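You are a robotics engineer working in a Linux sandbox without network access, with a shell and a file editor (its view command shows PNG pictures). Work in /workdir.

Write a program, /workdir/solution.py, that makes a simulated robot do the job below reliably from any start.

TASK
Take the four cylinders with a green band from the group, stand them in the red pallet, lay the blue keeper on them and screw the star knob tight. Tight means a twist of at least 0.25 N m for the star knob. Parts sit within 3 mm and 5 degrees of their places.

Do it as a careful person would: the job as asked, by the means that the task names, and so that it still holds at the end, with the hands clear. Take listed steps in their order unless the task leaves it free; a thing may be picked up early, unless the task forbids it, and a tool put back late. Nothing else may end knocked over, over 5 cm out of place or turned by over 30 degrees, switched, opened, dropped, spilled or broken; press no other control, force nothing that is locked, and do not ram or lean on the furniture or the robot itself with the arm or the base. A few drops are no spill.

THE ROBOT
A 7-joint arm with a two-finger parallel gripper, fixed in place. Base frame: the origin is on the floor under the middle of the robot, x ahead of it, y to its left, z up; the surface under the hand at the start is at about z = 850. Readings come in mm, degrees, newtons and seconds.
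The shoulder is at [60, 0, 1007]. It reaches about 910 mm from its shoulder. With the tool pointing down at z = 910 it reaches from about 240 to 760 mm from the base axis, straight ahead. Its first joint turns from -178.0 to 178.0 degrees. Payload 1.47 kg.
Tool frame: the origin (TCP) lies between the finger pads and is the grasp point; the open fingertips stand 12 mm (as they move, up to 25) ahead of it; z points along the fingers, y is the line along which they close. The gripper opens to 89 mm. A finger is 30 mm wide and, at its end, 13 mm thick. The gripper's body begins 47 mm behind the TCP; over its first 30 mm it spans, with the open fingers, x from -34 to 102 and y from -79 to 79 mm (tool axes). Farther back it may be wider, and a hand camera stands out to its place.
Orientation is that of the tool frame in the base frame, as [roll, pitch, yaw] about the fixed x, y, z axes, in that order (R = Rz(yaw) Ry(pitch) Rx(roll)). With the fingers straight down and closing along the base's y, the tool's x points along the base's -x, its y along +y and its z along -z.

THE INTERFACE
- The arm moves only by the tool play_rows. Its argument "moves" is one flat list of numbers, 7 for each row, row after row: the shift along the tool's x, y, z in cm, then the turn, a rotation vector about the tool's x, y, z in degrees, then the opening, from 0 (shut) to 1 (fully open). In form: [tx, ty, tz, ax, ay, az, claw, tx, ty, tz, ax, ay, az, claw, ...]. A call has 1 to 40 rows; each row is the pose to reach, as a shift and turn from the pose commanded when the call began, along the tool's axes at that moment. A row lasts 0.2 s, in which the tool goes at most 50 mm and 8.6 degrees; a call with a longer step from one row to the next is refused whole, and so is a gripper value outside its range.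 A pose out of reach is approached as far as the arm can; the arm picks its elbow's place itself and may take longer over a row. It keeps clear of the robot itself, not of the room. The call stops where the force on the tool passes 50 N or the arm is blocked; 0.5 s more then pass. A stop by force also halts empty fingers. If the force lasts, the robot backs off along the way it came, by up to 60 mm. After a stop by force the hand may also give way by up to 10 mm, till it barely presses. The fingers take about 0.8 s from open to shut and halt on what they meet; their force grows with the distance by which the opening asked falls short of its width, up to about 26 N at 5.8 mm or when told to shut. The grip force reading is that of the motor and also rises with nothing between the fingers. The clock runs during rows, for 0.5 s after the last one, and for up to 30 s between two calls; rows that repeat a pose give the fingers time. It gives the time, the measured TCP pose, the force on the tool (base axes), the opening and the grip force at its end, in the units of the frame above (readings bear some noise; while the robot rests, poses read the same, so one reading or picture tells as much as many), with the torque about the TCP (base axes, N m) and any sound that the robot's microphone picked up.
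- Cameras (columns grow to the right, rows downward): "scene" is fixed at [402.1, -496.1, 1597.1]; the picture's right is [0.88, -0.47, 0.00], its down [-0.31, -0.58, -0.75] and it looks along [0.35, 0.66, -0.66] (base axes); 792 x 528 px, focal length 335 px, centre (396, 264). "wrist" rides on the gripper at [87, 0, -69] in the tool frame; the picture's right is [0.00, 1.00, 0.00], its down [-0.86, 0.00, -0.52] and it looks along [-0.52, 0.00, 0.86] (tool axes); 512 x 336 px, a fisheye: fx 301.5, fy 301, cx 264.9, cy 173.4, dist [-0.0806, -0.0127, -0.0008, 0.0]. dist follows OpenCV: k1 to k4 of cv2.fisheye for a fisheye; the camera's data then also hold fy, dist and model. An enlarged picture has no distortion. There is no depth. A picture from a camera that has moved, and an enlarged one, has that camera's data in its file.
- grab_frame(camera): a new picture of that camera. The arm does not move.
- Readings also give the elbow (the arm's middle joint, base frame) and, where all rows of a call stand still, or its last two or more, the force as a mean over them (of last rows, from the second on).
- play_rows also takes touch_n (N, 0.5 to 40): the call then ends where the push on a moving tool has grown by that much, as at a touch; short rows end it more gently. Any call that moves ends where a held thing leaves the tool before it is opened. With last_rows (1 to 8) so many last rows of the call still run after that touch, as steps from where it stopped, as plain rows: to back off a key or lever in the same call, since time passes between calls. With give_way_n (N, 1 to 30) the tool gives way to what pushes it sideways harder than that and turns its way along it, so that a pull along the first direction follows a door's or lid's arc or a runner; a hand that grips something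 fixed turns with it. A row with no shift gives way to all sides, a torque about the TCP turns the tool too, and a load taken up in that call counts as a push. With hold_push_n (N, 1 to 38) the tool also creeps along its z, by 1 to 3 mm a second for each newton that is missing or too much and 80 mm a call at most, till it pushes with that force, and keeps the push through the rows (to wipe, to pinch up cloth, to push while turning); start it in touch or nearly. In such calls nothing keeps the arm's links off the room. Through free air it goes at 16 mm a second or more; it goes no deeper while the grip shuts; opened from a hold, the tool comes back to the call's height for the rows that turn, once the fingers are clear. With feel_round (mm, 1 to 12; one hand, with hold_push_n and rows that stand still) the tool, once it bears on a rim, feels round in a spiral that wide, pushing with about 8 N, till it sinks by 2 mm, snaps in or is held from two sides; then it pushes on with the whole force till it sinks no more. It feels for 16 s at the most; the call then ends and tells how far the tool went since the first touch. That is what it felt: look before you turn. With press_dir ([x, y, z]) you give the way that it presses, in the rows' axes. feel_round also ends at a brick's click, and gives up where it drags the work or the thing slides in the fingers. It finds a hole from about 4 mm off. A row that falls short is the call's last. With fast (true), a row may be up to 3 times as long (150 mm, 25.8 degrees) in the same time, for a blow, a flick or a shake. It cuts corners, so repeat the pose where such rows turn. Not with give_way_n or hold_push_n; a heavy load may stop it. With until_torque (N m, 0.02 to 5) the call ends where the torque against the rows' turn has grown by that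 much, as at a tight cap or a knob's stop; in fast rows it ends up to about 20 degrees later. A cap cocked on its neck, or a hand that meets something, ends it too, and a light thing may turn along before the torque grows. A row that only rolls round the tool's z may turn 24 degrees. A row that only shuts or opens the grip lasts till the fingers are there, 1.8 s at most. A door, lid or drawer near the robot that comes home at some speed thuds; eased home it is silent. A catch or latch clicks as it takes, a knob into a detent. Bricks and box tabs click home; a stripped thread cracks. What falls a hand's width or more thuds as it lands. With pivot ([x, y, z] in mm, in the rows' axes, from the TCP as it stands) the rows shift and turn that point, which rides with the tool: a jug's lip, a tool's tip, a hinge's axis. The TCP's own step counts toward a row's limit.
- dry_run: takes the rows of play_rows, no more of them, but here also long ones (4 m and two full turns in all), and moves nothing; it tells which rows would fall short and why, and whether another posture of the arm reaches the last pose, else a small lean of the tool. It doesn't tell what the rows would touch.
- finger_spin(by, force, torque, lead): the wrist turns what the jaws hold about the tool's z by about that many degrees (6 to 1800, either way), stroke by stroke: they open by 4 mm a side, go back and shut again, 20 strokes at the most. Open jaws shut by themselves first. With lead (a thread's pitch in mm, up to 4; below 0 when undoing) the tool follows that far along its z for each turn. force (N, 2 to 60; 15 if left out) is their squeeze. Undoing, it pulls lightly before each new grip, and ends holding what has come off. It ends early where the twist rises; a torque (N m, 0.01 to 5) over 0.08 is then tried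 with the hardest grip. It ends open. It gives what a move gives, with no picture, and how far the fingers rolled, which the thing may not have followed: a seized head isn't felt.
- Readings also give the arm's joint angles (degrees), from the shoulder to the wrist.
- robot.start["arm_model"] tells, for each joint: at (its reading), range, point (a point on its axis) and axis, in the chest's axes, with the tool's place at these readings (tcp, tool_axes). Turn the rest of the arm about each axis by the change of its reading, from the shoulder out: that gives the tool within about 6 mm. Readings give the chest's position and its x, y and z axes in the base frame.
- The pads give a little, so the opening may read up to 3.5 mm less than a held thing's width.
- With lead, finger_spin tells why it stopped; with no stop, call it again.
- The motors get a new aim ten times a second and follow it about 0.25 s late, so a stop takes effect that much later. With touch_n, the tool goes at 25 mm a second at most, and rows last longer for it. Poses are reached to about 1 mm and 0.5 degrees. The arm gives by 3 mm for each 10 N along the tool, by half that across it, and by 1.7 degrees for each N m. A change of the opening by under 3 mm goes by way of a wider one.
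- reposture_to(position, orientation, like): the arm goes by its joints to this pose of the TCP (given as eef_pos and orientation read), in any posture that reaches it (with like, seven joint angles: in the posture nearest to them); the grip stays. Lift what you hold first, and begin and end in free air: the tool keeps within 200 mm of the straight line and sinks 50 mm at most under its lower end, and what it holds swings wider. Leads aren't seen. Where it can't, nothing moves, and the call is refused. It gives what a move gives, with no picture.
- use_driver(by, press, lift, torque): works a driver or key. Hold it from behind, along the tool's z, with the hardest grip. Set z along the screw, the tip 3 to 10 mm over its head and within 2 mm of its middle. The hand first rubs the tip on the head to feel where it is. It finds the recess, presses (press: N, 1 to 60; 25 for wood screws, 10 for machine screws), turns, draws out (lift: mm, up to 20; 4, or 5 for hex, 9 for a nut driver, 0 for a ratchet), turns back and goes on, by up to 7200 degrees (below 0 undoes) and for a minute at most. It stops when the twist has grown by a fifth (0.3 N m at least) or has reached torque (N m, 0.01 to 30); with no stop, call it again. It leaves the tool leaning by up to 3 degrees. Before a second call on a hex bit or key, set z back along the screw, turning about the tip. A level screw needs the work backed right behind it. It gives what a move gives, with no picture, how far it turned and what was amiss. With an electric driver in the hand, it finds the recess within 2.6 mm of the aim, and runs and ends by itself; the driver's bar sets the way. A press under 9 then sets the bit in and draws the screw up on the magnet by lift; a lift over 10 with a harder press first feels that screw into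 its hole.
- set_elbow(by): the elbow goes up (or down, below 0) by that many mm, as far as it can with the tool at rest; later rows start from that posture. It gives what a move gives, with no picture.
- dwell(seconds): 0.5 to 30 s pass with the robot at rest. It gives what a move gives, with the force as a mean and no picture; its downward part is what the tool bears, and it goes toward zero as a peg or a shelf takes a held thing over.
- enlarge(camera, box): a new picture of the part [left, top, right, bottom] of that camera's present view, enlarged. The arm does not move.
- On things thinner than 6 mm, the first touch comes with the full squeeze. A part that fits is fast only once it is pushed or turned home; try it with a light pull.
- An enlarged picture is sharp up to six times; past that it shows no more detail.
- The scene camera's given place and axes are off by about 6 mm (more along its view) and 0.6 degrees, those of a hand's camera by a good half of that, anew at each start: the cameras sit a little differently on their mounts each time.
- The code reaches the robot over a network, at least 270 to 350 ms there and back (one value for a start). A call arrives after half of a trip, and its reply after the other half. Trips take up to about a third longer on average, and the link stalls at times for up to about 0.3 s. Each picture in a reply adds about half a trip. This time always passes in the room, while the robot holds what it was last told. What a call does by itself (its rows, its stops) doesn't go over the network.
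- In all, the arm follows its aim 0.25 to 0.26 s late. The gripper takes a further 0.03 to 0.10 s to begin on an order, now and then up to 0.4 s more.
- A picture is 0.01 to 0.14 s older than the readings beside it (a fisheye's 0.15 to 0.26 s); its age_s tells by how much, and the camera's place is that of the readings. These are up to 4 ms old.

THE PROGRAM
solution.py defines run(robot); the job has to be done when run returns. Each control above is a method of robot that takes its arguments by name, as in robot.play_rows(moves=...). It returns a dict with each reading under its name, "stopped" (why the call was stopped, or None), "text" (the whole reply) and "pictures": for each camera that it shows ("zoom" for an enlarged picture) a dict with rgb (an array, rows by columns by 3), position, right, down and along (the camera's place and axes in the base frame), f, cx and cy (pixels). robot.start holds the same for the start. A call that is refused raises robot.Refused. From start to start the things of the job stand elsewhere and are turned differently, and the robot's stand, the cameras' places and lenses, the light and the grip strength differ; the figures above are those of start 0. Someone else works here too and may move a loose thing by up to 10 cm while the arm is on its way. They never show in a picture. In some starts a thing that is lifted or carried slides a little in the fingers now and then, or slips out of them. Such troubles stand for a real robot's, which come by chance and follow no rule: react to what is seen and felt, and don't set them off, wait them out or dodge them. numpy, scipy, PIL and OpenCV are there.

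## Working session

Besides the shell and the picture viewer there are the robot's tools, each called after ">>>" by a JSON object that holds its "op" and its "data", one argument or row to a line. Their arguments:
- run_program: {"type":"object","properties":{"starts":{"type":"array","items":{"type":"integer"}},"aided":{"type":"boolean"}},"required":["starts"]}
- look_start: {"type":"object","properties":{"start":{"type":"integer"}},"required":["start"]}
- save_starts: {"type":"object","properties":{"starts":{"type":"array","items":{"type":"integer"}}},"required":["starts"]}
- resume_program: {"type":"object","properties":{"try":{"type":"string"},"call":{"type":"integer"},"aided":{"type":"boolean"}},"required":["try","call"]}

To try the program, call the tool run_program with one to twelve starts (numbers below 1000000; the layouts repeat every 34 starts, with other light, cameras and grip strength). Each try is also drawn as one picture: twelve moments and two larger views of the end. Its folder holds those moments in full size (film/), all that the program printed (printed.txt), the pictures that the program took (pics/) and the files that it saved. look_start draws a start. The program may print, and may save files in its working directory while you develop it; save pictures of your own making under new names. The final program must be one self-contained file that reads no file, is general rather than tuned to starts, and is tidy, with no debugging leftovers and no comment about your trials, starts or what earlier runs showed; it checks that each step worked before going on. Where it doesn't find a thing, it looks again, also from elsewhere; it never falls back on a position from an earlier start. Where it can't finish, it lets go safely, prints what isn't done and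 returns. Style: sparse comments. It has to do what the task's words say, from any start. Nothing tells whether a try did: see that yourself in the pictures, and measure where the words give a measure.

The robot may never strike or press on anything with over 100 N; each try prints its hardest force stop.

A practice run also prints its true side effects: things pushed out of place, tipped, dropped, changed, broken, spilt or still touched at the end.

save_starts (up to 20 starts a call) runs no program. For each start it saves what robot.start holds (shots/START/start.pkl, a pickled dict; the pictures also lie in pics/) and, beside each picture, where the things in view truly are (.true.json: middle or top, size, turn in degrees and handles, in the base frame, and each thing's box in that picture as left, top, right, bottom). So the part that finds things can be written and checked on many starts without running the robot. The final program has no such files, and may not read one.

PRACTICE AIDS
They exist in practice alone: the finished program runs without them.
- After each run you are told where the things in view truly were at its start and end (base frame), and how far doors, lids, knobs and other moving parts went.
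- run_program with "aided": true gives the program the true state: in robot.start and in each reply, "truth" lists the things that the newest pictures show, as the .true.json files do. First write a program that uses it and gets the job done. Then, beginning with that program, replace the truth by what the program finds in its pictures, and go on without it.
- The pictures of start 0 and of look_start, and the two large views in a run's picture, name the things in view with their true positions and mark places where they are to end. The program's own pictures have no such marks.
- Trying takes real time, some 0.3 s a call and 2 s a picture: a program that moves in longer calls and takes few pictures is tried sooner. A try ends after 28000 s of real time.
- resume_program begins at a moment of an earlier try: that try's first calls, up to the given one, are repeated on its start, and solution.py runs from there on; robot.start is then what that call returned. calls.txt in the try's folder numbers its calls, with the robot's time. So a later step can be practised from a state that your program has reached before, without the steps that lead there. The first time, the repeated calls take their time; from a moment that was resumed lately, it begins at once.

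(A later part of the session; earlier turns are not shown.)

>>> {"op": "run_program", "data": {
  "starts": [0,1,7,11,5,8,10,12],
  "aided": true
}}

```text
start 0: the program ran to its end; ended at 1354 s after 557 calls; force stops 0; side effects: none; picture: runs/029_start0/film.png
truly, at the start (base frame, mm): transfer pallet middle [186.0, 324.0, 936.0], turned 77.0 degrees; banded cylinder middle [324.0, 483.0, 909.0], turned 151.0 degrees; banded cylinder middle [544.0, 306.0, 909.0], turned 142.0 degrees; banded cylinder middle [363.0, 696.0, 909.0], turned 90.0 degrees; banded cylinder middle [184.0, 575.0, 909.0], turned -93.0 degrees; keeper cross middle [403.0, 110.0, 874.0], turned -20.0 degrees; star knob middle [549.0, 103.0, 869.0], turned -30.0 degrees
truly, at the end (base frame, mm): transfer pallet middle [186.0, 324.0, 936.0], turned 77.0 degrees; banded cylinder middle [240.0, 357.0, 921.0], turned -170.0 degrees; banded cylinder middle [152.0, 378.0, 921.0], turned -49.0 degrees; banded cylinder middle [132.0, 291.0, 921.0], turned 115.0 degrees; banded cylinder middle [218.0, 271.0, 921.0], turned -163.0 degrees; keeper cross middle [185.0, 325.0, 988.0], turned 77.0 degrees; star knob middle [186.0, 324.0, 1023.0], turned -76.0 degrees
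laid [([23.0, 533.0, 866.0], 60)]
Setback: the banded cylinder is no longer where it was.
Setback: the banded cylinder has slid down onto the table.
Setback: the banded cylinder has slid down onto the table.
Done: four cylinders and the keeper are on the pallet, and the knob is tight.

start 1: the program ran to its end; ended at 1414 s after 559 calls; force stops 0; side effects: none; picture: runs/029_start1/film.png
truly, at the start (base frame, mm): transfer pallet middle [193.0, 303.0, 936.0], turned 124.0 degrees; banded cylinder middle [199.0, 616.0, 909.0], turned 163.0 degrees; banded cylinder middle [308.0, 452.0, 909.0], turned 119.0 degrees; banded cylinder middle [549.0, 353.0, 909.0], turned -140.0 degrees; banded cylinder middle [387.0, 568.0, 909.0], turned 128.0 degrees; keeper cross middle [468.0, 29.0, 873.0], turned 78.0 degrees; star knob middle [587.0, 293.0, 865.0], turned -169.0 degrees; black cylinder middle [490.0, 443.0, 909.0], turned 66.0 degrees; black cylinder middle [488.0, 517.0, 909.0], turned 29.0 degrees
truly, at the end (base frame, mm): transfer pallet middle [193.0, 303.0, 936.0], turned 124.0 degrees; banded cylinder middle [131.0, 316.0, 921.0], turned -133.0 degrees; banded cylinder middle [205.0, 365.0, 921.0], turned 169.0 degrees; banded cylinder middle [255.0, 291.0, 921.0], turned 130.0 degrees; banded cylinder middle [181.0, 240.0, 921.0], turned 98.0 degrees; keeper cross middle [193.0, 304.0, 988.0], turned 125.0 degrees; star knob middle [193.0, 303.0, 1023.0], turned 21.0 degrees
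laid [([64.0, 515.0, 866.0], 60)]
Setback: the banded cylinder has slid down onto the table.
Setback: the star knob has left the fingers.
Done: four cylinders and the keeper are on the pallet, and the knob is tight.

start 7: the program ran to its end; ended at 1327 s after 544 calls; force stops 0; side effects: none; picture: runs/029_start7/film.png
truly, at the start (base frame, mm): transfer pallet middle [207.0, 319.0, 936.0], turned 112.0 degrees; banded cylinder middle [379.0, 664.0, 909.0], turned -28.0 degrees; banded cylinder middle [345.0, 527.0, 909.0], turned -24.0 degrees; banded cylinder middle [434.0, 438.0, 909.0], turned 26.0 degrees; banded cylinder middle [258.0, 645.0, 909.0], turned -167.0 degrees; keeper cross middle [590.0, 336.0, 872.0], turned 76.0 degrees; star knob middle [466.0, 136.0, 865.0], turned 71.0 degrees; black cylinder middle [490.0, 514.0, 909.0], turned 66.0 degrees; black cylinder middle [488.0, 587.0, 909.0], turned 29.0 degrees
truly, at the end (base frame, mm): transfer pallet middle [207.0, 319.0, 936.0], turned 112.0 degrees; banded cylinder middle [183.0, 260.0, 921.0], turned -57.0 degrees; banded cylinder middle [149.0, 344.0, 921.0], turned 47.0 degrees; banded cylinder middle [265.0, 294.0, 921.0], turned -14.0 degrees; banded cylinder middle [231.0, 377.0, 921.0], turned 72.0 degrees; keeper cross middle [207.0, 318.0, 988.0], turned 22.0 degrees; star knob middle [207.0, 319.0, 1023.0], turned 3.0 degrees
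laid [([102.0, 557.0, 870.0], 90)]
Done: four cylinders and the keeper are on the pallet, and the knob is tight.

start 11: the program ran to its end; ended at 1464 s after 621 calls; force stops 0; side effects: none; picture: runs/029_start11/film.png
truly, at the start (base frame, mm): transfer pallet middle [286.0, 281.0, 936.0], turned -57.0 degrees; banded cylinder middle [294.0, 567.0, 909.0], turned 48.0 degrees; banded cylinder middle [254.0, 480.0, 909.0], turned -144.0 degrees; banded cylinder middle [396.0, 411.0, 909.0], turned -94.0 degrees; banded cylinder middle [450.0, 344.0, 909.0], turned 150.0 degrees; keeper cross middle [381.0, 46.0, 872.0], turned -79.0 degrees; star knob middle [617.0, 317.0, 865.0], turned -45.0 degrees; keeper tray middle [504.0, 105.0, 857.0], turned -42.0 degrees; black cylinder middle [525.0, 408.0, 909.0], turned 66.0 degrees
truly, at the end (base frame, mm): transfer pallet middle [286.0, 281.0, 936.0], turned -57.0 degrees; banded cylinder middle [272.0, 220.0, 921.0], turned -63.0 degrees; banded cylinder middle [348.0, 268.0, 921.0], turned 126.0 degrees; banded cylinder middle [224.0, 294.0, 921.0], turned 87.0 degrees; banded cylinder middle [300.0, 343.0, 921.0], turned 129.0 degrees; keeper cross middle [285.0, 281.0, 988.0], turned 33.0 degrees; star knob middle [286.0, 281.0, 1023.0], turned -5.0 degrees
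laid [([74.0, 481.0, 865.0], 180)]
Setback: the banded cylinder is no longer where it was.
Setback: the arm fell short while travelling.
Done: four cylinders and the keeper are on the pallet, and the knob is tight.

start 5: the program ran to its end; ended at 1216 s after 467 calls; force stops 0; side effects: none; picture: runs/029_start5/film.png
truly, at the start (base frame, mm): transfer pallet middle [260.0, 256.0, 936.0], turned 151.0 degrees; banded cylinder middle [330.0, 563.0, 909.0], turned -174.0 degrees; banded cylinder middle [481.0, 322.0, 909.0], turned -24.0 degrees; banded cylinder middle [433.0, 578.0, 909.0], turned 148.0 degrees; banded cylinder middle [325.0, 453.0, 909.0], turned 18.0 degrees; keeper cross middle [497.0, 0.0, 873.0], turned 55.0 degrees; star knob middle [718.0, 163.0, 865.0], turned -125.0 degrees; keeper tray middle [552.0, 67.0, 857.0], turned -39.0 degrees
truly, at the end (base frame, mm): transfer pallet middle [260.0, 256.0, 936.0], turned 151.0 degrees; banded cylinder middle [199.0, 239.0, 921.0], turned -35.0 degrees; banded cylinder middle [243.0, 317.0, 921.0], turned 76.0 degrees; banded cylinder middle [277.0, 194.0, 921.0], turned -123.0 degrees; banded cylinder middle [321.0, 273.0, 921.0], turned -14.0 degrees; keeper cross middle [259.0, 256.0, 988.0], turned 151.0 degrees; star knob middle [260.0, 256.0, 1023.0], turned -7.0 degrees
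laid [([77.0, 455.0, 873.0], 90)]
Done: four cylinders and the keeper are on the pallet, and the knob is tight.

start 8: the program ran to its end; ended at 1385 s after 549 calls; force stops 0; side effects: none; picture: runs/029_start8/film.png
truly, at the start (base frame, mm): transfer pallet middle [299.0, 201.0, 936.0], turned 67.0 degrees; banded cylinder middle [269.0, 483.0, 909.0], turned 21.0 degrees; banded cylinder middle [342.0, 424.0, 909.0], turned -49.0 degrees; banded cylinder middle [449.0, 336.0, 909.0], turned -77.0 degrees; banded cylinder middle [454.0, 536.0, 909.0], turned 7.0 degrees; keeper cross middle [501.0, 60.0, 874.0], turned -33.0 degrees; star knob middle [643.0, 92.0, 865.0], turned 68.0 degrees; black cylinder middle [560.0, 372.0, 909.0], turned 66.0 degrees; black cylinder middle [559.0, 446.0, 909.0], turned 29.0 degrees; black cylinder middle [555.0, 519.0, 909.0], turned -8.0 degrees; black cylinder middle [634.0, 372.0, 909.0], turned 103.0 degrees; black cylinder middle [631.0, 447.0, 909.0], turned 140.0 degrees; black cylinder middle [554.0, 595.0, 909.0], turned -45.0 degrees; keeper tray middle [530.0, 41.0, 857.0], turned -33.0 degrees
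truly, at the end (base frame, mm): transfer pallet middle [299.0, 201.0, 936.0], turned 67.0 degrees; banded cylinder middle [276.0, 260.0, 921.0], turned 93.0 degrees; banded cylinder middle [324.0, 143.0, 921.0], turned 169.0 degrees; banded cylinder middle [358.0, 225.0, 921.0], turned -97.0 degrees; banded cylinder middle [240.0, 179.0, 921.0], turned 147.0 degrees; keeper cross middle [300.0, 202.0, 988.0], turned -23.0 degrees; star knob middle [299.0, 201.0, 1023.0], turned 104.0 degrees
laid [([83.0, 434.0, 873.0], 90)]
Setback: the arm fell short while reaching for the banded cylinder.
Setback: the banded cylinder is no longer where it was.
Done: four cylinders and the keeper are on the pallet, and the knob is tight.

start 10: the program ran to its end; ended at 1313 s after 500 calls; force stops 0; side effects: none; picture: runs/029_start10/film.png
truly, at the start (base frame, mm): transfer pallet middle [211.0, 271.0, 936.0], turned 24.0 degrees; banded cylinder middle [417.0, 525.0, 909.0], turned -156.0 degrees; banded cylinder middle [461.0, 323.0, 909.0], turned 25.0 degrees; banded cylinder middle [324.0, 570.0, 909.0], turned -120.0 degrees; banded cylinder middle [399.0, 394.0, 909.0], turned -111.0 degrees; keeper cross middle [569.0, -18.0, 872.0], turned -141.0 degrees; star knob middle [648.0, 145.0, 869.0], turned 0.0 degrees; black cylinder middle [525.0, 408.0, 909.0], turned 66.0 degrees; black cylinder middle [523.0, 481.0, 909.0], turned 29.0 degrees; black cylinder middle [520.0, 554.0, 909.0], turned -8.0 degrees
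truly, at the end (base frame, mm): transfer pallet middle [211.0, 271.0, 936.0], turned 24.0 degrees; banded cylinder middle [152.0, 295.0, 921.0], turned -26.0 degrees; banded cylinder middle [234.0, 330.0, 921.0], turned 36.0 degrees; banded cylinder middle [270.0, 249.0, 921.0], turned 81.0 degrees; banded cylinder middle [188.0, 212.0, 921.0], turned 105.0 degrees; keeper cross middle [211.0, 272.0, 988.0], turned -156.0 degrees; star knob middle [211.0, 271.0, 1023.0], turned 61.0 degrees
laid [([-73.0, 547.0, 873.0], 90)]
Done: four cylinders and the keeper are on the pallet, and the knob is tight.

start 12: the program ran to its end; ended at 82 s after 39 calls; force stops 0; side effects: none; picture: runs/029_start12/film.png
truly, at the start (base frame, mm): transfer pallet middle [200.0, 393.0, 936.0], turned 150.0 degrees; banded cylinder middle [313.0, 656.0, 909.0], turned -150.0 degrees; banded cylinder middle [633.0, 370.0, 909.0], turned 140.0 degrees; banded cylinder middle [444.0, 365.0, 909.0], turned 22.0 degrees; banded cylinder middle [248.0, 598.0, 909.0], turned -130.0 degrees; keeper cross middle [364.0, 208.0, 872.0], turned 41.0 degrees; star knob middle [567.0, 155.0, 869.0], turned 44.0 degrees; black cylinder middle [525.0, 478.0, 909.0], turned 66.0 degrees; black cylinder middle [523.0, 552.0, 909.0], turned 29.0 degrees; black cylinder middle [520.0, 625.0, 909.0], turned -8.0 degrees; black cylinder middle [599.0, 478.0, 909.0], turned 103.0 degrees
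truly, at the end (base frame, mm): transfer pallet middle [245.0, 444.0, 936.0], turned 151.0 degrees; banded cylinder middle [313.0, 656.0, 909.0], turned -150.0 degrees; banded cylinder middle [633.0, 370.0, 909.0], turned 140.0 degrees; banded cylinder middle [444.0, 365.0, 909.0], turned 22.0 degrees; banded cylinder middle [248.0, 598.0, 909.0], turned -130.0 degrees; keeper cross middle [364.0, 208.0, 872.0], turned 41.0 degrees; star knob middle [567.0, 155.0, 869.0], turned 44.0 degrees; black cylinder middle [525.0, 478.0, 909.0], turned 66.0 degrees; black cylinder middle [523.0, 552.0, 909.0], turned 29.0 degrees; black cylinder middle [520.0, 625.0, 909.0], turned -8.0 degrees; black cylinder middle [599.0, 478.0, 909.0], turned 103.0 degrees; keeper tray middle [521.0, 182.0, 857.0], turned -52.0 degrees
Traceback (most recent call last):
  File "solution.py", line 1194, in run
    try: _run(_Rec(robot))
         ~~~~^^^^^^^^^^^^^
  File "solution.py", line 1118, in run
    job.withdraw(); job.survey(); views = job.review(); job.ground = job.chart(); job.calibrate(views)
                                                                                  ~~~~~~~~~~~~~^^^^^^^
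  File "solution.py", line 1179, in h
    who = _sys._getframe(1).f_code.co_name; r = g(*a, **k); m = show(r, who, *a, **k)
                                                ~^^^^^^^^^
  File "solution.py", line 772, in calibrate
    raise Setback("the views of the pallet do not agree")
<run_path>.Setback: the views of the pallet do not agree
```

```bash
cd /workdir && cat build.sh && wc -l src/*.py && cat src/a_base.py src/c_arm.py
```

```text
#!/bin/bash
cd /workdir
cat src/a_base.py src/b_vision.py src/b_world.py src/c_arm.py src/d_job.py > src/all.py
if [ "$1" = final ]; then cp src/all.py solution.py; else cat src/all.py $@ dev/wrap.py > solution.py; fi
python -m py_compile solution.py
  104 src/a_base.py
 1111 src/all.py
  298 src/b_vision.py
  141 src/b_world.py
  110 src/c_arm.py
  458 src/d_job.py
 2222 total
"""Loads the transfer pallet: four banded cylinders, the keeper, then the star knob.

Lengths are in mm and angles in degrees. A pose is a place p and a rotation matrix R.
"""
from itertools import product

import cv2
import numpy as np
from scipy.spatial.transform import Rotation

X, Y, Z = np.eye(3)
DOWN = np.diag([1.0, -1.0, -1.0])
TABLE = 850.0
SHOULDER = np.array([60.0, 0.0, 1006.5])
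CAMERA = np.array([87.0, 0.0, -69.0])
FULL_OPENING = 88.8
MAX_TWIST = 150


class Setback(Exception):
    """A step did not work; the job goes on from a new survey."""


# ---------------------------------------------------------------- geometry

def turn(vector):
    return Rotation.from_rotvec(vector, degrees=True).as_matrix()


def turn_of(R):
    return Rotation.from_matrix(R).as_rotvec(degrees=True)


def norm(v):
    return np.linalg.norm(v, axis=-1)


def unit(v):
    return v / np.maximum(norm(v), 1e-9)[..., None]


def wrap(angle, period=360):
    return (angle + period / 2) % period - period / 2


def at(p, z):
    return np.array([p[0], p[1], z], float)


def apart(a, b):
    return norm((a - b)[..., :2])


def swing(a, b):
    """The shortest turn, as a rotation vector, from direction a to direction b."""
    axis = np.cross(a, b)
    return unit(axis) * np.degrees(np.arctan2(norm(axis), a @ b))


def tilt_of(R):
    return np.degrees(np.arccos(np.clip(R[..., 2, 2], -1, 1)))


def yaw_of(R):
    return np.degrees(np.arctan2(R[..., 1, 0] - R[..., 0, 1], R[..., 0, 0] + R[..., 1, 1]))


def heading(p):
    return np.degrees(np.arctan2(p[..., 1], p[..., 0] - SHOULDER[0]))


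def polar(angle, radius, z):
    return at(SHOULDER + turn(Z * angle) @ X * radius, z)


def hand(yaw, pitch=0.0):
    """Fingers down, the camera's side toward yaw and raised by pitch."""
    return turn(Z * yaw) @ turn(-Y * pitch) @ DOWN


def twist_of(p, R):
    """About the last joint's angle at this pose."""
    return wrap(heading(p) - yaw_of(R @ DOWN))


def slack(p, R):
    """How far the pose lies within the arm's reach."""
    z = R[..., 2]
    wrist = p - 246.8 * z - SHOULDER
    along = (wrist * z).sum(-1)
    outer = 648.8 - np.hypot(along, norm(wrist - along[..., None] * z) - 76)
    return np.minimum(outer, np.minimum(apart(p, SHOULDER), norm(wrist[..., :2]) + 30) - 205)


def arc(p0, R0, p1, R1, bulge, count=36):
    """Poses round the robot that keep the wrist in range, bent by bulge (heading, radius)."""
    k = np.linspace(0, 1, count)[:, None]
    ends = [[heading(p), apart(p, SHOULDER), p[2], twist_of(p, R),
             *turn(-Z * heading(p)) @ swing(-Z, R[:, 2])] for p, R in ((p0, R0), (p1, R1))]
    way = (1 - k) * ends[0] + k * ends[1]
    way[:, :2] += np.sin(np.pi * k) * bulge
    about = turn(way[:, :1] * Z)
    ps = about[:, :, 0] * way[:, 1:2] + way[:, 2:3] * Z + at(SHOULDER, 0)
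    return ps, about @ turn(way[:, 4:]) @ turn(-way[:, 3:4] * Z) @ DOWN


# ---------------------------------------------------------------- the arm

class Arm:
    """Moves in the base frame and keeps track of the measured and the commanded pose."""

    def __init__(self, robot):
        self.robot = robot
        self.mount = np.r_[CAMERA, 0, 0, 0]
        self.offsets = []
        self.read(robot.start)
        self.sync()
        self.claw = 0.0 if robot.start["gripper_force"] > 10 else min(self.opening / FULL_OPENING, 1.0)

    def read(self, reply):
        model = self.robot.start["arm_model"]
        p = np.array(model["tcp"], float)
        for i in reversed(range(7)):
            R = turn(unit(np.array(model["axis"][i])) * (reply["joint angles"][i] - model["at"][i]))
            p = model["point"][i] + R @ (p - model["point"][i])
        # The joint angles are less noisy than the TCP reading, which gives their offset.
        self.offsets = self.offsets[-11:] + [reply["eef_pos"] - p]
        self.p = p + np.mean(self.offsets, axis=0)
        self.R = Rotation.from_euler("xyz", reply["orientation"], degrees=True).as_matrix()
        self.opening = reply["opening"]
        self.reply = reply
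        return reply

    def call(self, control, **arguments):
        try:
            return self.read(getattr(self.robot, control)(**arguments))
        except self.robot.Refused as refusal:
            raise Setback(f"{control} was refused: {refusal}") from None

    def sync(self):
        self.aim_p, self.aim_R = self.p, self.R

    @property
    def holding(self):
        return self.claw == 0 and self.opening > 8

    def follow(self, ps, Rs, step=40.0, **options):
        """Goes through these poses, easing in and out; tells whether it got to the last."""
        ps, Rs = np.array([self.aim_p, *ps]), np.array([self.aim_R, *Rs])
        shifts, turns = np.diff(ps, axis=0), turn_of(Rs[:-1].transpose(0, 2, 1) @ Rs[1:])
        marks = np.r_[0, np.cumsum(np.maximum(norm(shifts), norm(turns) * step / 8) + 1e-6)]
        pace = np.zeros(0)
        while pace.sum() < marks[-1]:
            k = np.arange(len(pace) + 1)
            pace = np.minimum(step, 1.5 * 1.7 ** np.minimum(k + 2, k[::-1]))
        way = np.interp(np.cumsum(pace) / pace.sum() * marks[-1], marks, np.arange(len(marks)))
        way = np.r_[way, way[-1], way[-1]]
        i = np.minimum(way.astype(int), len(shifts) - 1)
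        share = (way - i)[:, None]
        ps, Rs = ps[i] + share * shifts[i], Rs[i] @ turn(share * turns[i])
        while len(ps):
            turns = turn_of(self.aim_R.T @ Rs[:40])
            count = int(np.cumprod(norm(turns) < 165).sum())
            rows = np.c_[(ps[:count] - self.aim_p) @ self.aim_R / 10, turns[:count], [self.claw] * count]
            reply = self.call("play_rows", moves=rows.ravel().tolist(), **options)
            p, R, ps, Rs = ps[count - 1], Rs[count - 1], ps[count:], Rs[count:]
            miss = turn_of(R.T @ self.R)
            if reply["stopped"] or "out of reach" in reply["text"] or norm(self.p - p) > 12:
                self.sync()
                return False
            trust = 0.0 if len(ps) else 0.3
            self.aim_p, self.aim_R = p + trust * (self.p - p), R @ turn(trust * miss)
        return True

    def move(self, p, R=None, step=40.0, **options):
        return self.follow([p], [self.aim_R if R is None else R], step, **options)

    def set_fingers(self, width):
        self.claw = float(np.clip(width / FULL_OPENING, 0, 1))
        self.call("play_rows", moves=[0, 0, 0, 0, 0, 0, self.claw] * 4)

    def press(self, force):
        """Bears down for a moment, giving way to the sides."""
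        self.call("play_rows", moves=[0, 0, 0, 0, 0, 0, self.claw] * 8, hold_push_n=force, give_way_n=2)
        self.sync()

    def spin(self, **arguments):
        reply = self.call("finger_spin", **arguments)
        self.claw = min(self.opening / FULL_OPENING, 1.0)
        self.sync()
        return reply

    def repose(self, p, R):
        """Goes by the joints, which also brings the elbow back to the top."""
        self.call("reposture_to", position=p.tolist(),
                  orientation=Rotation.from_matrix(R).as_euler("xyz", degrees=True).tolist(),
                  like=[float(heading(p)), 0, 0, 90, 0, 90, float(twist_of(p, R))])
        self.sync()
        if self.reply["stopped"]:
            raise Setback(self.reply["stopped"])

    def look(self, point=None, size=0.0):
        """The whole picture, or an enlarged one that reaches by size round a point."""
        if point is None:
            picture = self.robot.grab_frame(camera="wrist")["pictures"]["wrist"]
            self.lens = View(picture, self.p, self.R, self.mount)
            return self.lens
        middle = np.array(self.lens.project(self.lens.p + self.lens.R @ self.R.T @ (point - self.p)))
        half = self.lens.picture["f"] * np.arctan2(size, norm(point - self.p - self.R @ CAMERA))
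        corners = np.clip([middle - half, middle + half], 0, self.lens.rgb.shape[1::-1])
        if (corners[1] - corners[0]).min() < half / 2:
            raise Setback("the place to look at is out of view")
        picture = self.robot.enlarge(camera="wrist", box=corners.ravel().tolist())["pictures"]["zoom"]
        return View(picture, self.p, self.R, self.mount)
```

```bash
cd /workdir && cat src/d_job.py
```

```text
# ---------------------------------------------------------------- the job

SWEEP = ((90, 480), (50, 480), (10, 480), (-30, 480))
STATIONS = ((48, 560), (38, 380), (16, 560), (0, 380), (-16, 560), (-38, 380), (-48, 560))
SPINS = [turn(Z * yaw) for yaw in range(0, 360, 10)]
NUDGES = [0 * X, 0 * X, *circle(2, 6)[[0, 3, 1, 4, 2, 5]], *circle(3.8, 10)[:-1]]
DETOUR = 25.0
LEAD, STROKE_START = 1.25, -90
TIGHT, FIRM = 0.35, 0.55


class Job:
    def __init__(self, robot):
        self.arm = Arm(robot)
        self.chance = np.random.default_rng(1)
        self.middle = self.map = self.pallet = self.held = None
        self.ground = Ground([], 0 * RADII)
        self.calibrated = self.tight = False
        self.loaded = []
        self.remaining = "the cylinders, the keeper and the knob"

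    # ---- looking

    def overlook(self, angle, radius, z=1370.0, pitch=31.0):
        """Takes the camera there, or as near as the robot's own mast allows."""
        angle = np.clip(angle, -75, np.interp(radius, [380, 500], [90, 100]))
        R = hand(angle, pitch)
        self.arm.repose(polar(angle, radius, z) - R @ CAMERA, R)

    def scan(self, stations):
        views = []
        for angle, radius in stations:
            self.overlook(angle, radius)
            views.append(self.arm.look())
        return Survey(views)

    def survey(self):
        self.arm.set_fingers(FULL_OPENING)
        if self.middle is None:
            places = self.scan(SWEEP).places
            angles = [heading(p) for p in places[Pallet][:1] + places[Keeper][:1] + places[Cylinder][:3]]
            if not angles:
                raise Setback("no part is in view")
            self.middle = (min(angles) + max(angles)) / 2
        shift = self.chance.uniform(-1, 1, 2) * (7, 20)
        self.map = self.scan([(self.middle + angle + shift[0], radius + shift[1]) for angle, radius in STATIONS])

    def inspect(self, place, size):
        """Enlarged views of a place from three sides."""
        distance = apart(place, SHOULDER)
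        radius = np.clip(distance, 390, 560)
        views = []
        for side in np.array([-1, 0, 1]) * 230 / radius:
            pitch = 31 + np.degrees(np.arctan2(distance * np.cos(side) - radius, 1320 - place[2]))
            self.overlook(heading(place) + np.degrees(side), radius, 1320, np.clip(pitch, 12, 40))
            views.append(self.arm.look(place, size))
        return views

    @staticmethod
    def identify(kind, place, views):
        """The best fit among the ways that this kind of part can rest."""
        best = kind(place)
        for guesses, spread in kind.rests(place):
            rough = [guess.fitted(views, spread, (14, 9, 5, 3)) for guess in guesses]
            rough.sort(key=lambda part: -part.support.mean())
            best = max([best] + [part.fitted(views, spread, (3, 2, 1.5)) for part in rough[:3]],
                       key=lambda part: part.support.mean())
            if best.support.mean() > 0.65:
                break
        return best

    def find(self, kind, places):
        for place in places[:4]:
            place = at(place, TABLE + (45 if kind is Cylinder else 20))
            views = self.inspect(place, kind.SIZE)
            part = self.identify(kind, place, views)
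            if part.seen and part.shows_in(views) and all(norm(part.t - seat.t) > 6 for seat in self.seats(kind)):
                return part
        raise Setback(f"the {kind.NAME} was not found")

    def seats(self, kind):
        pallet = self.pallet
        if kind is Cylinder:
            return [Cylinder(pallet.t + pallet.R @ p + (Pallet.FLOOR + Cylinder.HALF) * Z) for p in Pallet.POCKETS]
        return [kind(pallet.t + (Keeper.SEAT if kind is Keeper else Pallet.STUD - Knob.ENTRY) * Z, pallet.R)]

    def review(self):
        """Finds the pallet and what sits in its places."""
        known = self.pallet
        for place in sorted(self.map.places[Pallet][:3], key=lambda p: apart(p, known.t) if known else 0):
            views = self.inspect(at(place, TABLE + 70), Pallet.SIZE)
            pallet = known and known.fitted(views, Pallet.SPREAD)
            if not known or not pallet.seen:
                pallet = self.identify(Pallet, place, views)
            if pallet.seen:
                break
        else:
            raise Setback("the pallet was not found")
        if not known or apart(known.t, pallet.t) > 2 or abs(wrap(yaw_of(known.R) - yaw_of(pallet.R), 90)) > 1.5:
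            self.pallet = pallet
        self.loaded = [seat for seat in self.seats(Keeper) if seat.shows_in(views)]
        self.loaded += [seat for seat in self.seats(Cylinder) if self.loaded or seat.shows_in(views)]
        return views

    def calibrate(self, views):
        """Finds the camera's true mount from views of the pallet with the wrist turned all round."""
        angle = heading(self.pallet.t)
        place = polar(angle, np.clip(apart(self.pallet.t, SHOULDER), 250, 615), TABLE + 235)
        for twist in (135, 45, -45, -135):
            self.travel(place, hand(angle - twist))
            views.append(self.arm.look(self.pallet.t + 27 * Z, 140))
        before = self.arm.mount.copy()
        pallet = self.pallet.fitted(views, (5, 5, 0.1, 0.01, 0.01, 3), (10, 6, 4, 2.5, 1.5, 1.5),
                                    mount_spread=(4, 4, 4, 0.4, 0.4, 0.4))
        if np.median(pallet.support) < 0.5:
            self.arm.mount[:] = before
            raise Setback("the views of the pallet do not agree")
        self.pallet, self.calibrated = pallet, True
        self.withdraw()

    def chart(self, parts=(), without=None):
        """The ground with the pallet, the standing tubes and these parts on it."""
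        outline = self.pallet.solids()[0]
        near_pallet = cv2.dilate(footprint(outline), disc(15))
        tubes = [tube for tube in self.map.tubes
                 if not lookup(near_pallet, tube.t) and (without is None or apart(tube.t, without.t) > 30)]
        solids = [s for part in (self.pallet, *self.loaded, *tubes, *parts) for s in part.solids()]
        keepers = [at(p, TABLE) for p in self.map.places[Keeper][:1] if not isinstance(without, Keeper)]
        knobs = [at(p, TABLE) for p in self.map.places[Knob][:1] if not isinstance(without, Knob)]
        solids += [p + drum(85, 0, 46) for p in keepers if not lookup(near_pallet, p)]
        solids += [p + drum(22, 0, 35) for p in knobs if not lookup(near_pallet, p)]
        return Ground(solids, self.map.clutter * (1 - cv2.dilate(near_pallet, disc(25))))

    # ---- moving

    def in_hand(self):
        return type(self.held)(self.arm.p + self.arm.R @ self.held.t, self.arm.R @ self.held.R)

    def take_on(self, part):
        self.held = type(part)((part.t - self.arm.p) @ self.arm.R, self.arm.R.T @ part.R)

    def travel(self, p, R):
        """A load goes slowly and stops at a touch; it goes on if it has only slid a little."""
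        arm, held = self.arm, self.held
        for _ in range(4):
            cloud = np.vstack([gripper(arm.opening)] + (self.held.solids() if held else []))
            ps, Rs = self.ground.route(arm.aim_p, arm.aim_R, p, R, cloud, low=bool(held))
            if ps[0, 2] > arm.aim_p[2] + 3:
                self.require(arm.move(ps[0], step=12), "rising")
            if not held:
                return self.require(arm.follow([*ps[1:], p], [*Rs[1:], R], 30), "travelling")
            if arm.follow([*ps[1:], p], [*Rs[1:], R], 20, touch_n=4):
                return
            if self.table_bears_load():
                self.release()
                raise Setback(f"the {held.NAME} has slid down onto the table")
            if not self.examine() or norm(self.held.t - held.t) > 8:
                break
        raise Setback(f"the arm was stopped while carrying the {held.NAME}")

    def table_bears_load(self):
        """Whether a cylinder's weight has gone from the hand with nothing but the table under it."""
        part = self.in_hand()
        return (type(part) is Cylinder and self.arm.reply["contact_force"][2] > -2
                and self.ground.is_bare(part.solids()[0]).all())

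    def require(self, done, doing):
        if not done:
            raise Setback(f"the arm {'was stopped' if self.arm.reply['stopped'] else 'fell short'} while {doing}")

    def withdraw(self):
        """Takes the empty hand straight up from the work, then to where it can move freely."""
        arm = self.arm
        if arm.p[2] < TABLE + 290:
            angle = np.clip(heading(arm.p), -75, 100)
            self.travel(polar(angle, np.clip(apart(arm.p, SHOULDER), 350, 540), TABLE + 310),
                        hand(angle - twist_of(arm.aim_p, arm.aim_R)))

    def settle(self, p, R):
        for _ in range(3):
            self.require(self.arm.move(p, R, step=10), "aligning")
            if norm(self.arm.p - p) < 0.8:
                break

    # ---- picking up

    @staticmethod
    def grasps(part):
        """Tool poses that hold the part, each with the part as it then lies in the hand."""
        kind = type(part)
        ends = [part.R] + ([part.R @ DOWN] if kind is Cylinder else [])
        for R in [R for R in ends if kind is not Cylinder or tilt_of(R) < 120]:
            axis, tilt = R[:, 2], tilt_of(R)
            if 20 < tilt < 160:
                yaws = np.degrees(np.arctan2(axis[1], axis[0])) + np.array([0, 180])
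            else:
                yaws = np.degrees(np.arctan2(R[1, 0], R[0, 0])) + np.arange(0, 360, 60 if kind is Knob else 10)
            hold = part.t + axis * (8 if kind is Knob and tilt > 120 else kind.HOLD)
            floor = TABLE + 2
            if kind is Keeper or kind is Knob and tilt > 160:
                floor = part.solids()[0][:, 2].max() - 2 * (kind is Keeper)
            for yaw in yaws:
                level = np.degrees(np.arctan2(-axis @ turn(Z * yaw) @ X, axis[2]))
                for pitch in level % 5 + np.arange(-60, 60, 5):
                    if tilt < 20 and abs(pitch) > 35:
                        continue
                    tool = hand(yaw, pitch)
                    p = hold - kind.DEPTH * tool[:, 2]
                    lowest = p[2] + 23.5 * tool[2, 2] - 15 * abs(tool[2, 0])
                    p = p + max(0, floor + 1 - lowest) * Z
                    yield p, tool, pitch, wrap(level - pitch), kind((part.t - p) @ tool, tool.T @ R)

    def placings(self, held, goals):
        """The tool poses that bring the held part to each goal, and their costs."""
        Rs = np.array([goal.R @ held.R.T for goal in goals])
        ps = np.array([goal.t for goal in goals]) - Rs @ held.t
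        costs = self.ground.cost(ps, Rs, gripper(held.WIDTH + 14), held.LIFT)
        if type(held) is Knob:
            costs += abs(twist_of(ps, Rs) - STROKE_START) / 20
        return ps, Rs, costs - np.array([apart(goal.t, SHOULDER) for goal in goals]) / 40

    def choose_grasp(self, part, goals):
        options = list(self.grasps(part))
        ps, Rs, pitches, slants, helds = zip(*options)
        ps, Rs, pitches, slants = np.array(ps), np.array(Rs), np.array(pitches), np.array(slants)
        costs = self.ground.cost(ps, Rs, gripper(part.WIDTH + 22), part.LIFT)
        costs += (pitches / 22) ** 2 + (slants / 18) ** 2 + self.chance.uniform(0, 0.5, len(costs))
        onward = {}
        for slant in np.unique(np.round(slants[np.isfinite(costs)])):
            held = helds[np.flatnonzero(np.round(slants) == slant)[0]]
            onward[slant] = np.inf if abs(slant) > part.SLANT else self.placings(held, goals)[2].min()
        if not onward:
            raise Setback(f"the {part.NAME} cannot be gripped where it is")
        limit = DETOUR - max(apart(goal.t, SHOULDER) for goal in goals) / 40
        best = np.argmin(costs + [min(onward.get(slant, np.inf), limit) for slant in np.round(slants)])
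        return ps[best], Rs[best], helds[best]

    def grip(self, part, goals):
        arm = self.arm
        self.ground = self.chart(without=part)
        p, R, held = self.choose_grasp(part, goals)
        clear, self.ground = self.ground, self.chart([part], without=part)
        arm.set_fingers(part.WIDTH + 22)
        top = np.vstack(part.solids())[:, 2].max()
        above = at(p, top + 40)
        self.travel(above, R)
        part = type(part)(p + R @ held.t, R @ held.R)
        closer = part.fitted([arm.look(part.t, part.SIZE)], (4, 4, 0.7, 0.7, 0.7, 4))
        if closer.support[0] < 0.35:
            raise Setback(f"the {part.NAME} is no longer where it was")
        if type(part) is Knob:
            R = turn(Z * yaw_of(closer.R @ part.R.T)) @ R
        p = closer.t - R @ held.t
        self.settle(at(p, above[2]), R)
        self.require(arm.move(p, R, step=5, touch_n=4), f"reaching for the {part.NAME}")
        self.take_on(closer)
        self.held.t[1] = held.t[1]
        arm.set_fingers(0)
        if not arm.holding:
            raise Setback(f"the fingers closed beside the {part.NAME}")
        self.ground = clear

    def examine(self):
        """Measures how the part lies between the fingers now; tells whether it was seen there."""
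        arm = self.arm
        if not arm.holding:
            raise Setback(f"the {self.held.NAME} has left the fingers")
        part = self.in_hand()
        view = arm.look(part.t, part.SIZE * 0.7)
        best = part
        for slide, angle in ((0, 0), (12, 0), (25, 0), (35, 0), *product((0, 20), (15, -15, 30, -30, 45, -45))):
            R = turn(arm.R[:, 1] * angle)
            guess = type(part)(arm.p + R @ (part.t - arm.p) - slide * Z, R @ part.R)
            fit = guess.fitted([view], (5, 0.4, 5, 0.7, 6, 3), (8, 5, 3, 2, 1.5), axes=arm.R)
            best = max(best, fit, key=lambda part: part.support[0])
            if best.seen:
                break
        if best.support[0] > 0.3:
            self.take_on(best)
        return best.support[0] > 0.3

    # ---- setting down

    def release(self):
        arm, part = self.arm, self.in_hand()
        arm.set_fingers(arm.opening + 15)
        self.held = None
        self.ground = self.chart([part], without=part)
        self.rise(np.vstack(part.solids())[:, 2].max() + 35)

    def rise(self, z):
        arm = self.arm
        while z > arm.aim_p[2] and slack(at(arm.aim_p, z), arm.aim_R) < 2:
            z -= 3
        if z > arm.aim_p[2]:
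            self.require(arm.move(at(arm.aim_p, z), step=10), "rising")

    def set_aside(self):
        """Stands the held part on a free spot, as nearly upright as the hand can turn it."""
        arm, held = self.arm, self.held
        part = self.in_hand()
        free = self.map.bare * self.ground.is_bare(GRID)
        room = cv2.distanceTransform(free, cv2.DIST_L2, 5) * CELL - norm(held.SOLIDS[0][:, :2]).max()
        merit = np.minimum(room, 70) * 3 - apart(GRID, part.t) - 3 * np.maximum(abs(RADII - 480) - 140, 0)
        spots = peaks(np.float32(np.where(room > 15, merit, -1e4)), -1e3, 50)[:5]
        side = unit(at(arm.R[:, 1], 0))
        upright = turn(swing(part.R[:, 2], Z)) @ part.R
        for tilt in (0, 10, -10, 60, -60, 75, -75, 90, -90):
            R = turn(side * tilt) @ upright
            low = (np.vstack(held.SOLIDS) @ R.T)[:, 2].min()
            goals = [type(held)(at(spot, TABLE - low + 4), spin @ R) for spot in spots for spin in SPINS]
            if not goals:
                break
            ps, Rs, costs = self.placings(held, goals)
            costs += apart(ps, arm.p) / 25 + abs(twist_of(ps, Rs) - twist_of(arm.p, arm.R)) / 100
            costs[tilt_of(Rs @ DOWN) > 62] = np.inf
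            if np.isfinite(costs.min()):
                p, R = ps[costs.argmin()], Rs[costs.argmin()]
                self.travel(p + 22 * Z, R)
                self.examine()
                if not tilt:
                    R = turn(swing(self.in_hand().R[:, 2], Z)) @ arm.R
                    self.require(arm.move(arm.aim_p, R, step=10), "aligning")
                arm.move(p - 30 * Z, R, step=1.5, touch_n=4)
                return self.release()
        raise Setback(f"there is no free spot for the {held.NAME}")

    def sight(self, goal):
        """Makes sure that the pallet is still under the hand; a cylinder's goal follows it."""
        below = self.loaded[0] if type(goal) is Knob else self.pallet
        fit = below.fitted([self.arm.look(goal.t, 120)], (1, 1, 0.01, 0.01, 0.01, 0.5), (6, 4, 2.5, 1.5))
        if fit.support[0] < 0.1:
            self.ground = self.chart([Zone(self.pallet.t)])
            raise Setback("the pallet is no longer where it was")
        if type(goal) is not Cylinder:
            return goal
        self.pallet = fit
        return Cylinder(fit.t + fit.R @ below.R.T @ (goal.t - below.t), goal.R)

    def insert(self, goals):
        """Takes the held part to the best goal and lowers it in; tells whether it could."""
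        arm, kind = self.arm, type(self.held)
        ps, Rs, costs = self.placings(self.held, goals)
        best = costs.argmin()
        if not np.isfinite(costs[best]) or tilt_of(self.held.R @ DOWN) > kind.SLANT + 4:
            return False
        goal = goals[best]
        self.travel(ps[best] + (kind.ENTRY + 12) * Z, Rs[best])
        for nudge in NUDGES[:8 if kind is Cylinder else None]:
            goal = self.sight(goal)
            if not self.examine():
                raise Setback(f"the {kind.NAME} is not seen between the fingers")
            R = goal.R @ self.held.R.T
            p = goal.t - R @ self.held.t + goal.R @ nudge
            self.settle(p + (kind.ENTRY + 5) * Z, R)
            arm.move(p - 4 * Z, R, step=1.5, touch_n=kind.PUSH)
            if kind is Knob and arm.holding:
                arm.press(5)
            if self.examine() and self.in_hand().t[2] < goal.t[2] + 3.5:
                return True
            self.require(arm.move(at(arm.aim_p, p[2] + kind.ENTRY + 8), R, step=6), "backing out")
        raise Setback(f"the {kind.NAME} does not go into its place")

    # ---- the steps

    def load(self, kind, places, seats, spins):
        """Fetches a part and puts it in; tells whether it is there, still held."""
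        goals = [kind(seat.t, spin @ seat.R) for seat in seats for spin in spins]
        self.grip(self.find(kind, places), goals)
        self.require(self.arm.move(self.arm.aim_p + 26 * Z, step=6), "lifting")
        self.examine()
        if self.insert(goals):
            return True
        self.set_aside()
        return False

    def tighten(self):
        """Screws down the knob, which is on the stud and between the fingers."""
        arm, self.held = self.arm, None
        for _ in range(20):
            back = 60 * round((STROKE_START - arm.reply["joint angles"][6]) / 60)
            if back:
                if arm.holding:
                    arm.set_fingers(Knob.WIDTH + 18)
                Rs = [hand(yaw_of(arm.R @ DOWN) - back * share) for share in (0.5, 1)]
                self.require(arm.follow([at(self.pallet.t, arm.p[2])] * 2, Rs), "turning back")
            stop = arm.spin(by=180, lead=LEAD, torque=TIGHT)["stopped"]
            if stop:
                break
        if "torque asked for" not in (stop or ""):
            raise Setback(f"the knob did not get tight ({stop or 'it turns freely'})")
        self.tight = True
        arm.spin(by=30, lead=LEAD, torque=FIRM)

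    def advance(self):
        """Does the next step that the pallet needs; tells whether the job is finished."""
        self.survey()
        views = self.review()
        self.ground = self.chart()
        if not self.calibrated:
            self.calibrate(views)
        empty = [seat for seat in self.seats(Cylinder) if all(apart(seat.t, other.t) > 5 for other in self.loaded)]
        if empty:
            self.remaining = f"{len(empty)} cylinder(s), the keeper and the knob"
            places = [p for p in self.map.places[Cylinder] if all(apart(p, seat.t) > 40 for seat in self.loaded)]
            places[:len(empty)] = sorted(places[:len(empty)], key=lambda p: apart(p, SHOULDER))
            if self.load(Cylinder, places, empty, SPINS):
                self.release()
        elif len(self.loaded) == 4:
            self.remaining = "the keeper and the knob"
            if self.load(Keeper, self.map.places[Keeper], self.seats(Keeper), SPINS[::9]):
                self.release()
        else:
            self.remaining = "the knob"
            return self.fasten(views)
        return False

    def fasten(self, views):
        """Puts on the knob and tightens it; tells whether it is seen to be down on the keeper."""
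        seat, = self.seats(Knob)
        knob = max((Knob(seat.t - 4 * Z, turn(Z * yaw)).fitted(views, (2, 2, 6, 1, 1, 15)) for yaw in (0, 20, 40)),
                   key=lambda part: part.support.mean())
        if knob.seen and apart(knob.t, seat.t) < 5:
            if self.tight and knob.t[2] < self.pallet.t[2] + Keeper.SEAT + Keeper.TOP + 3.5:
                return True
            self.grip(Knob(knob.t, turn(Z * yaw_of(knob.R))), [Knob(knob.t, spin) for spin in SPINS])
            self.tighten()
        elif self.load(Knob, self.map.places[Knob], [Knob(seat.t)], SPINS):
            self.tighten()
        return False

    def recover(self):
        """Leaves the hand empty and clear of the work."""
        arm = self.arm
        if self.held and arm.holding:
            self.rise(arm.p[2] + 20)
            self.examine()
            self.set_aside()
        self.held = None
        if arm.claw == 0:
            arm.set_fingers(70)
        self.rise(TABLE + 160)


def run(robot):
    job = Job(robot)
    for _ in range(24):
        try:
            job.recover()
            job.withdraw()
            if job.advance():
                print("Done: four cylinders and the keeper are on the pallet, and the knob is tight.")
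                return
        except Setback as setback:
            print(f"Setback: {setback}.")
    print(f"Not done: {job.remaining}.")
```

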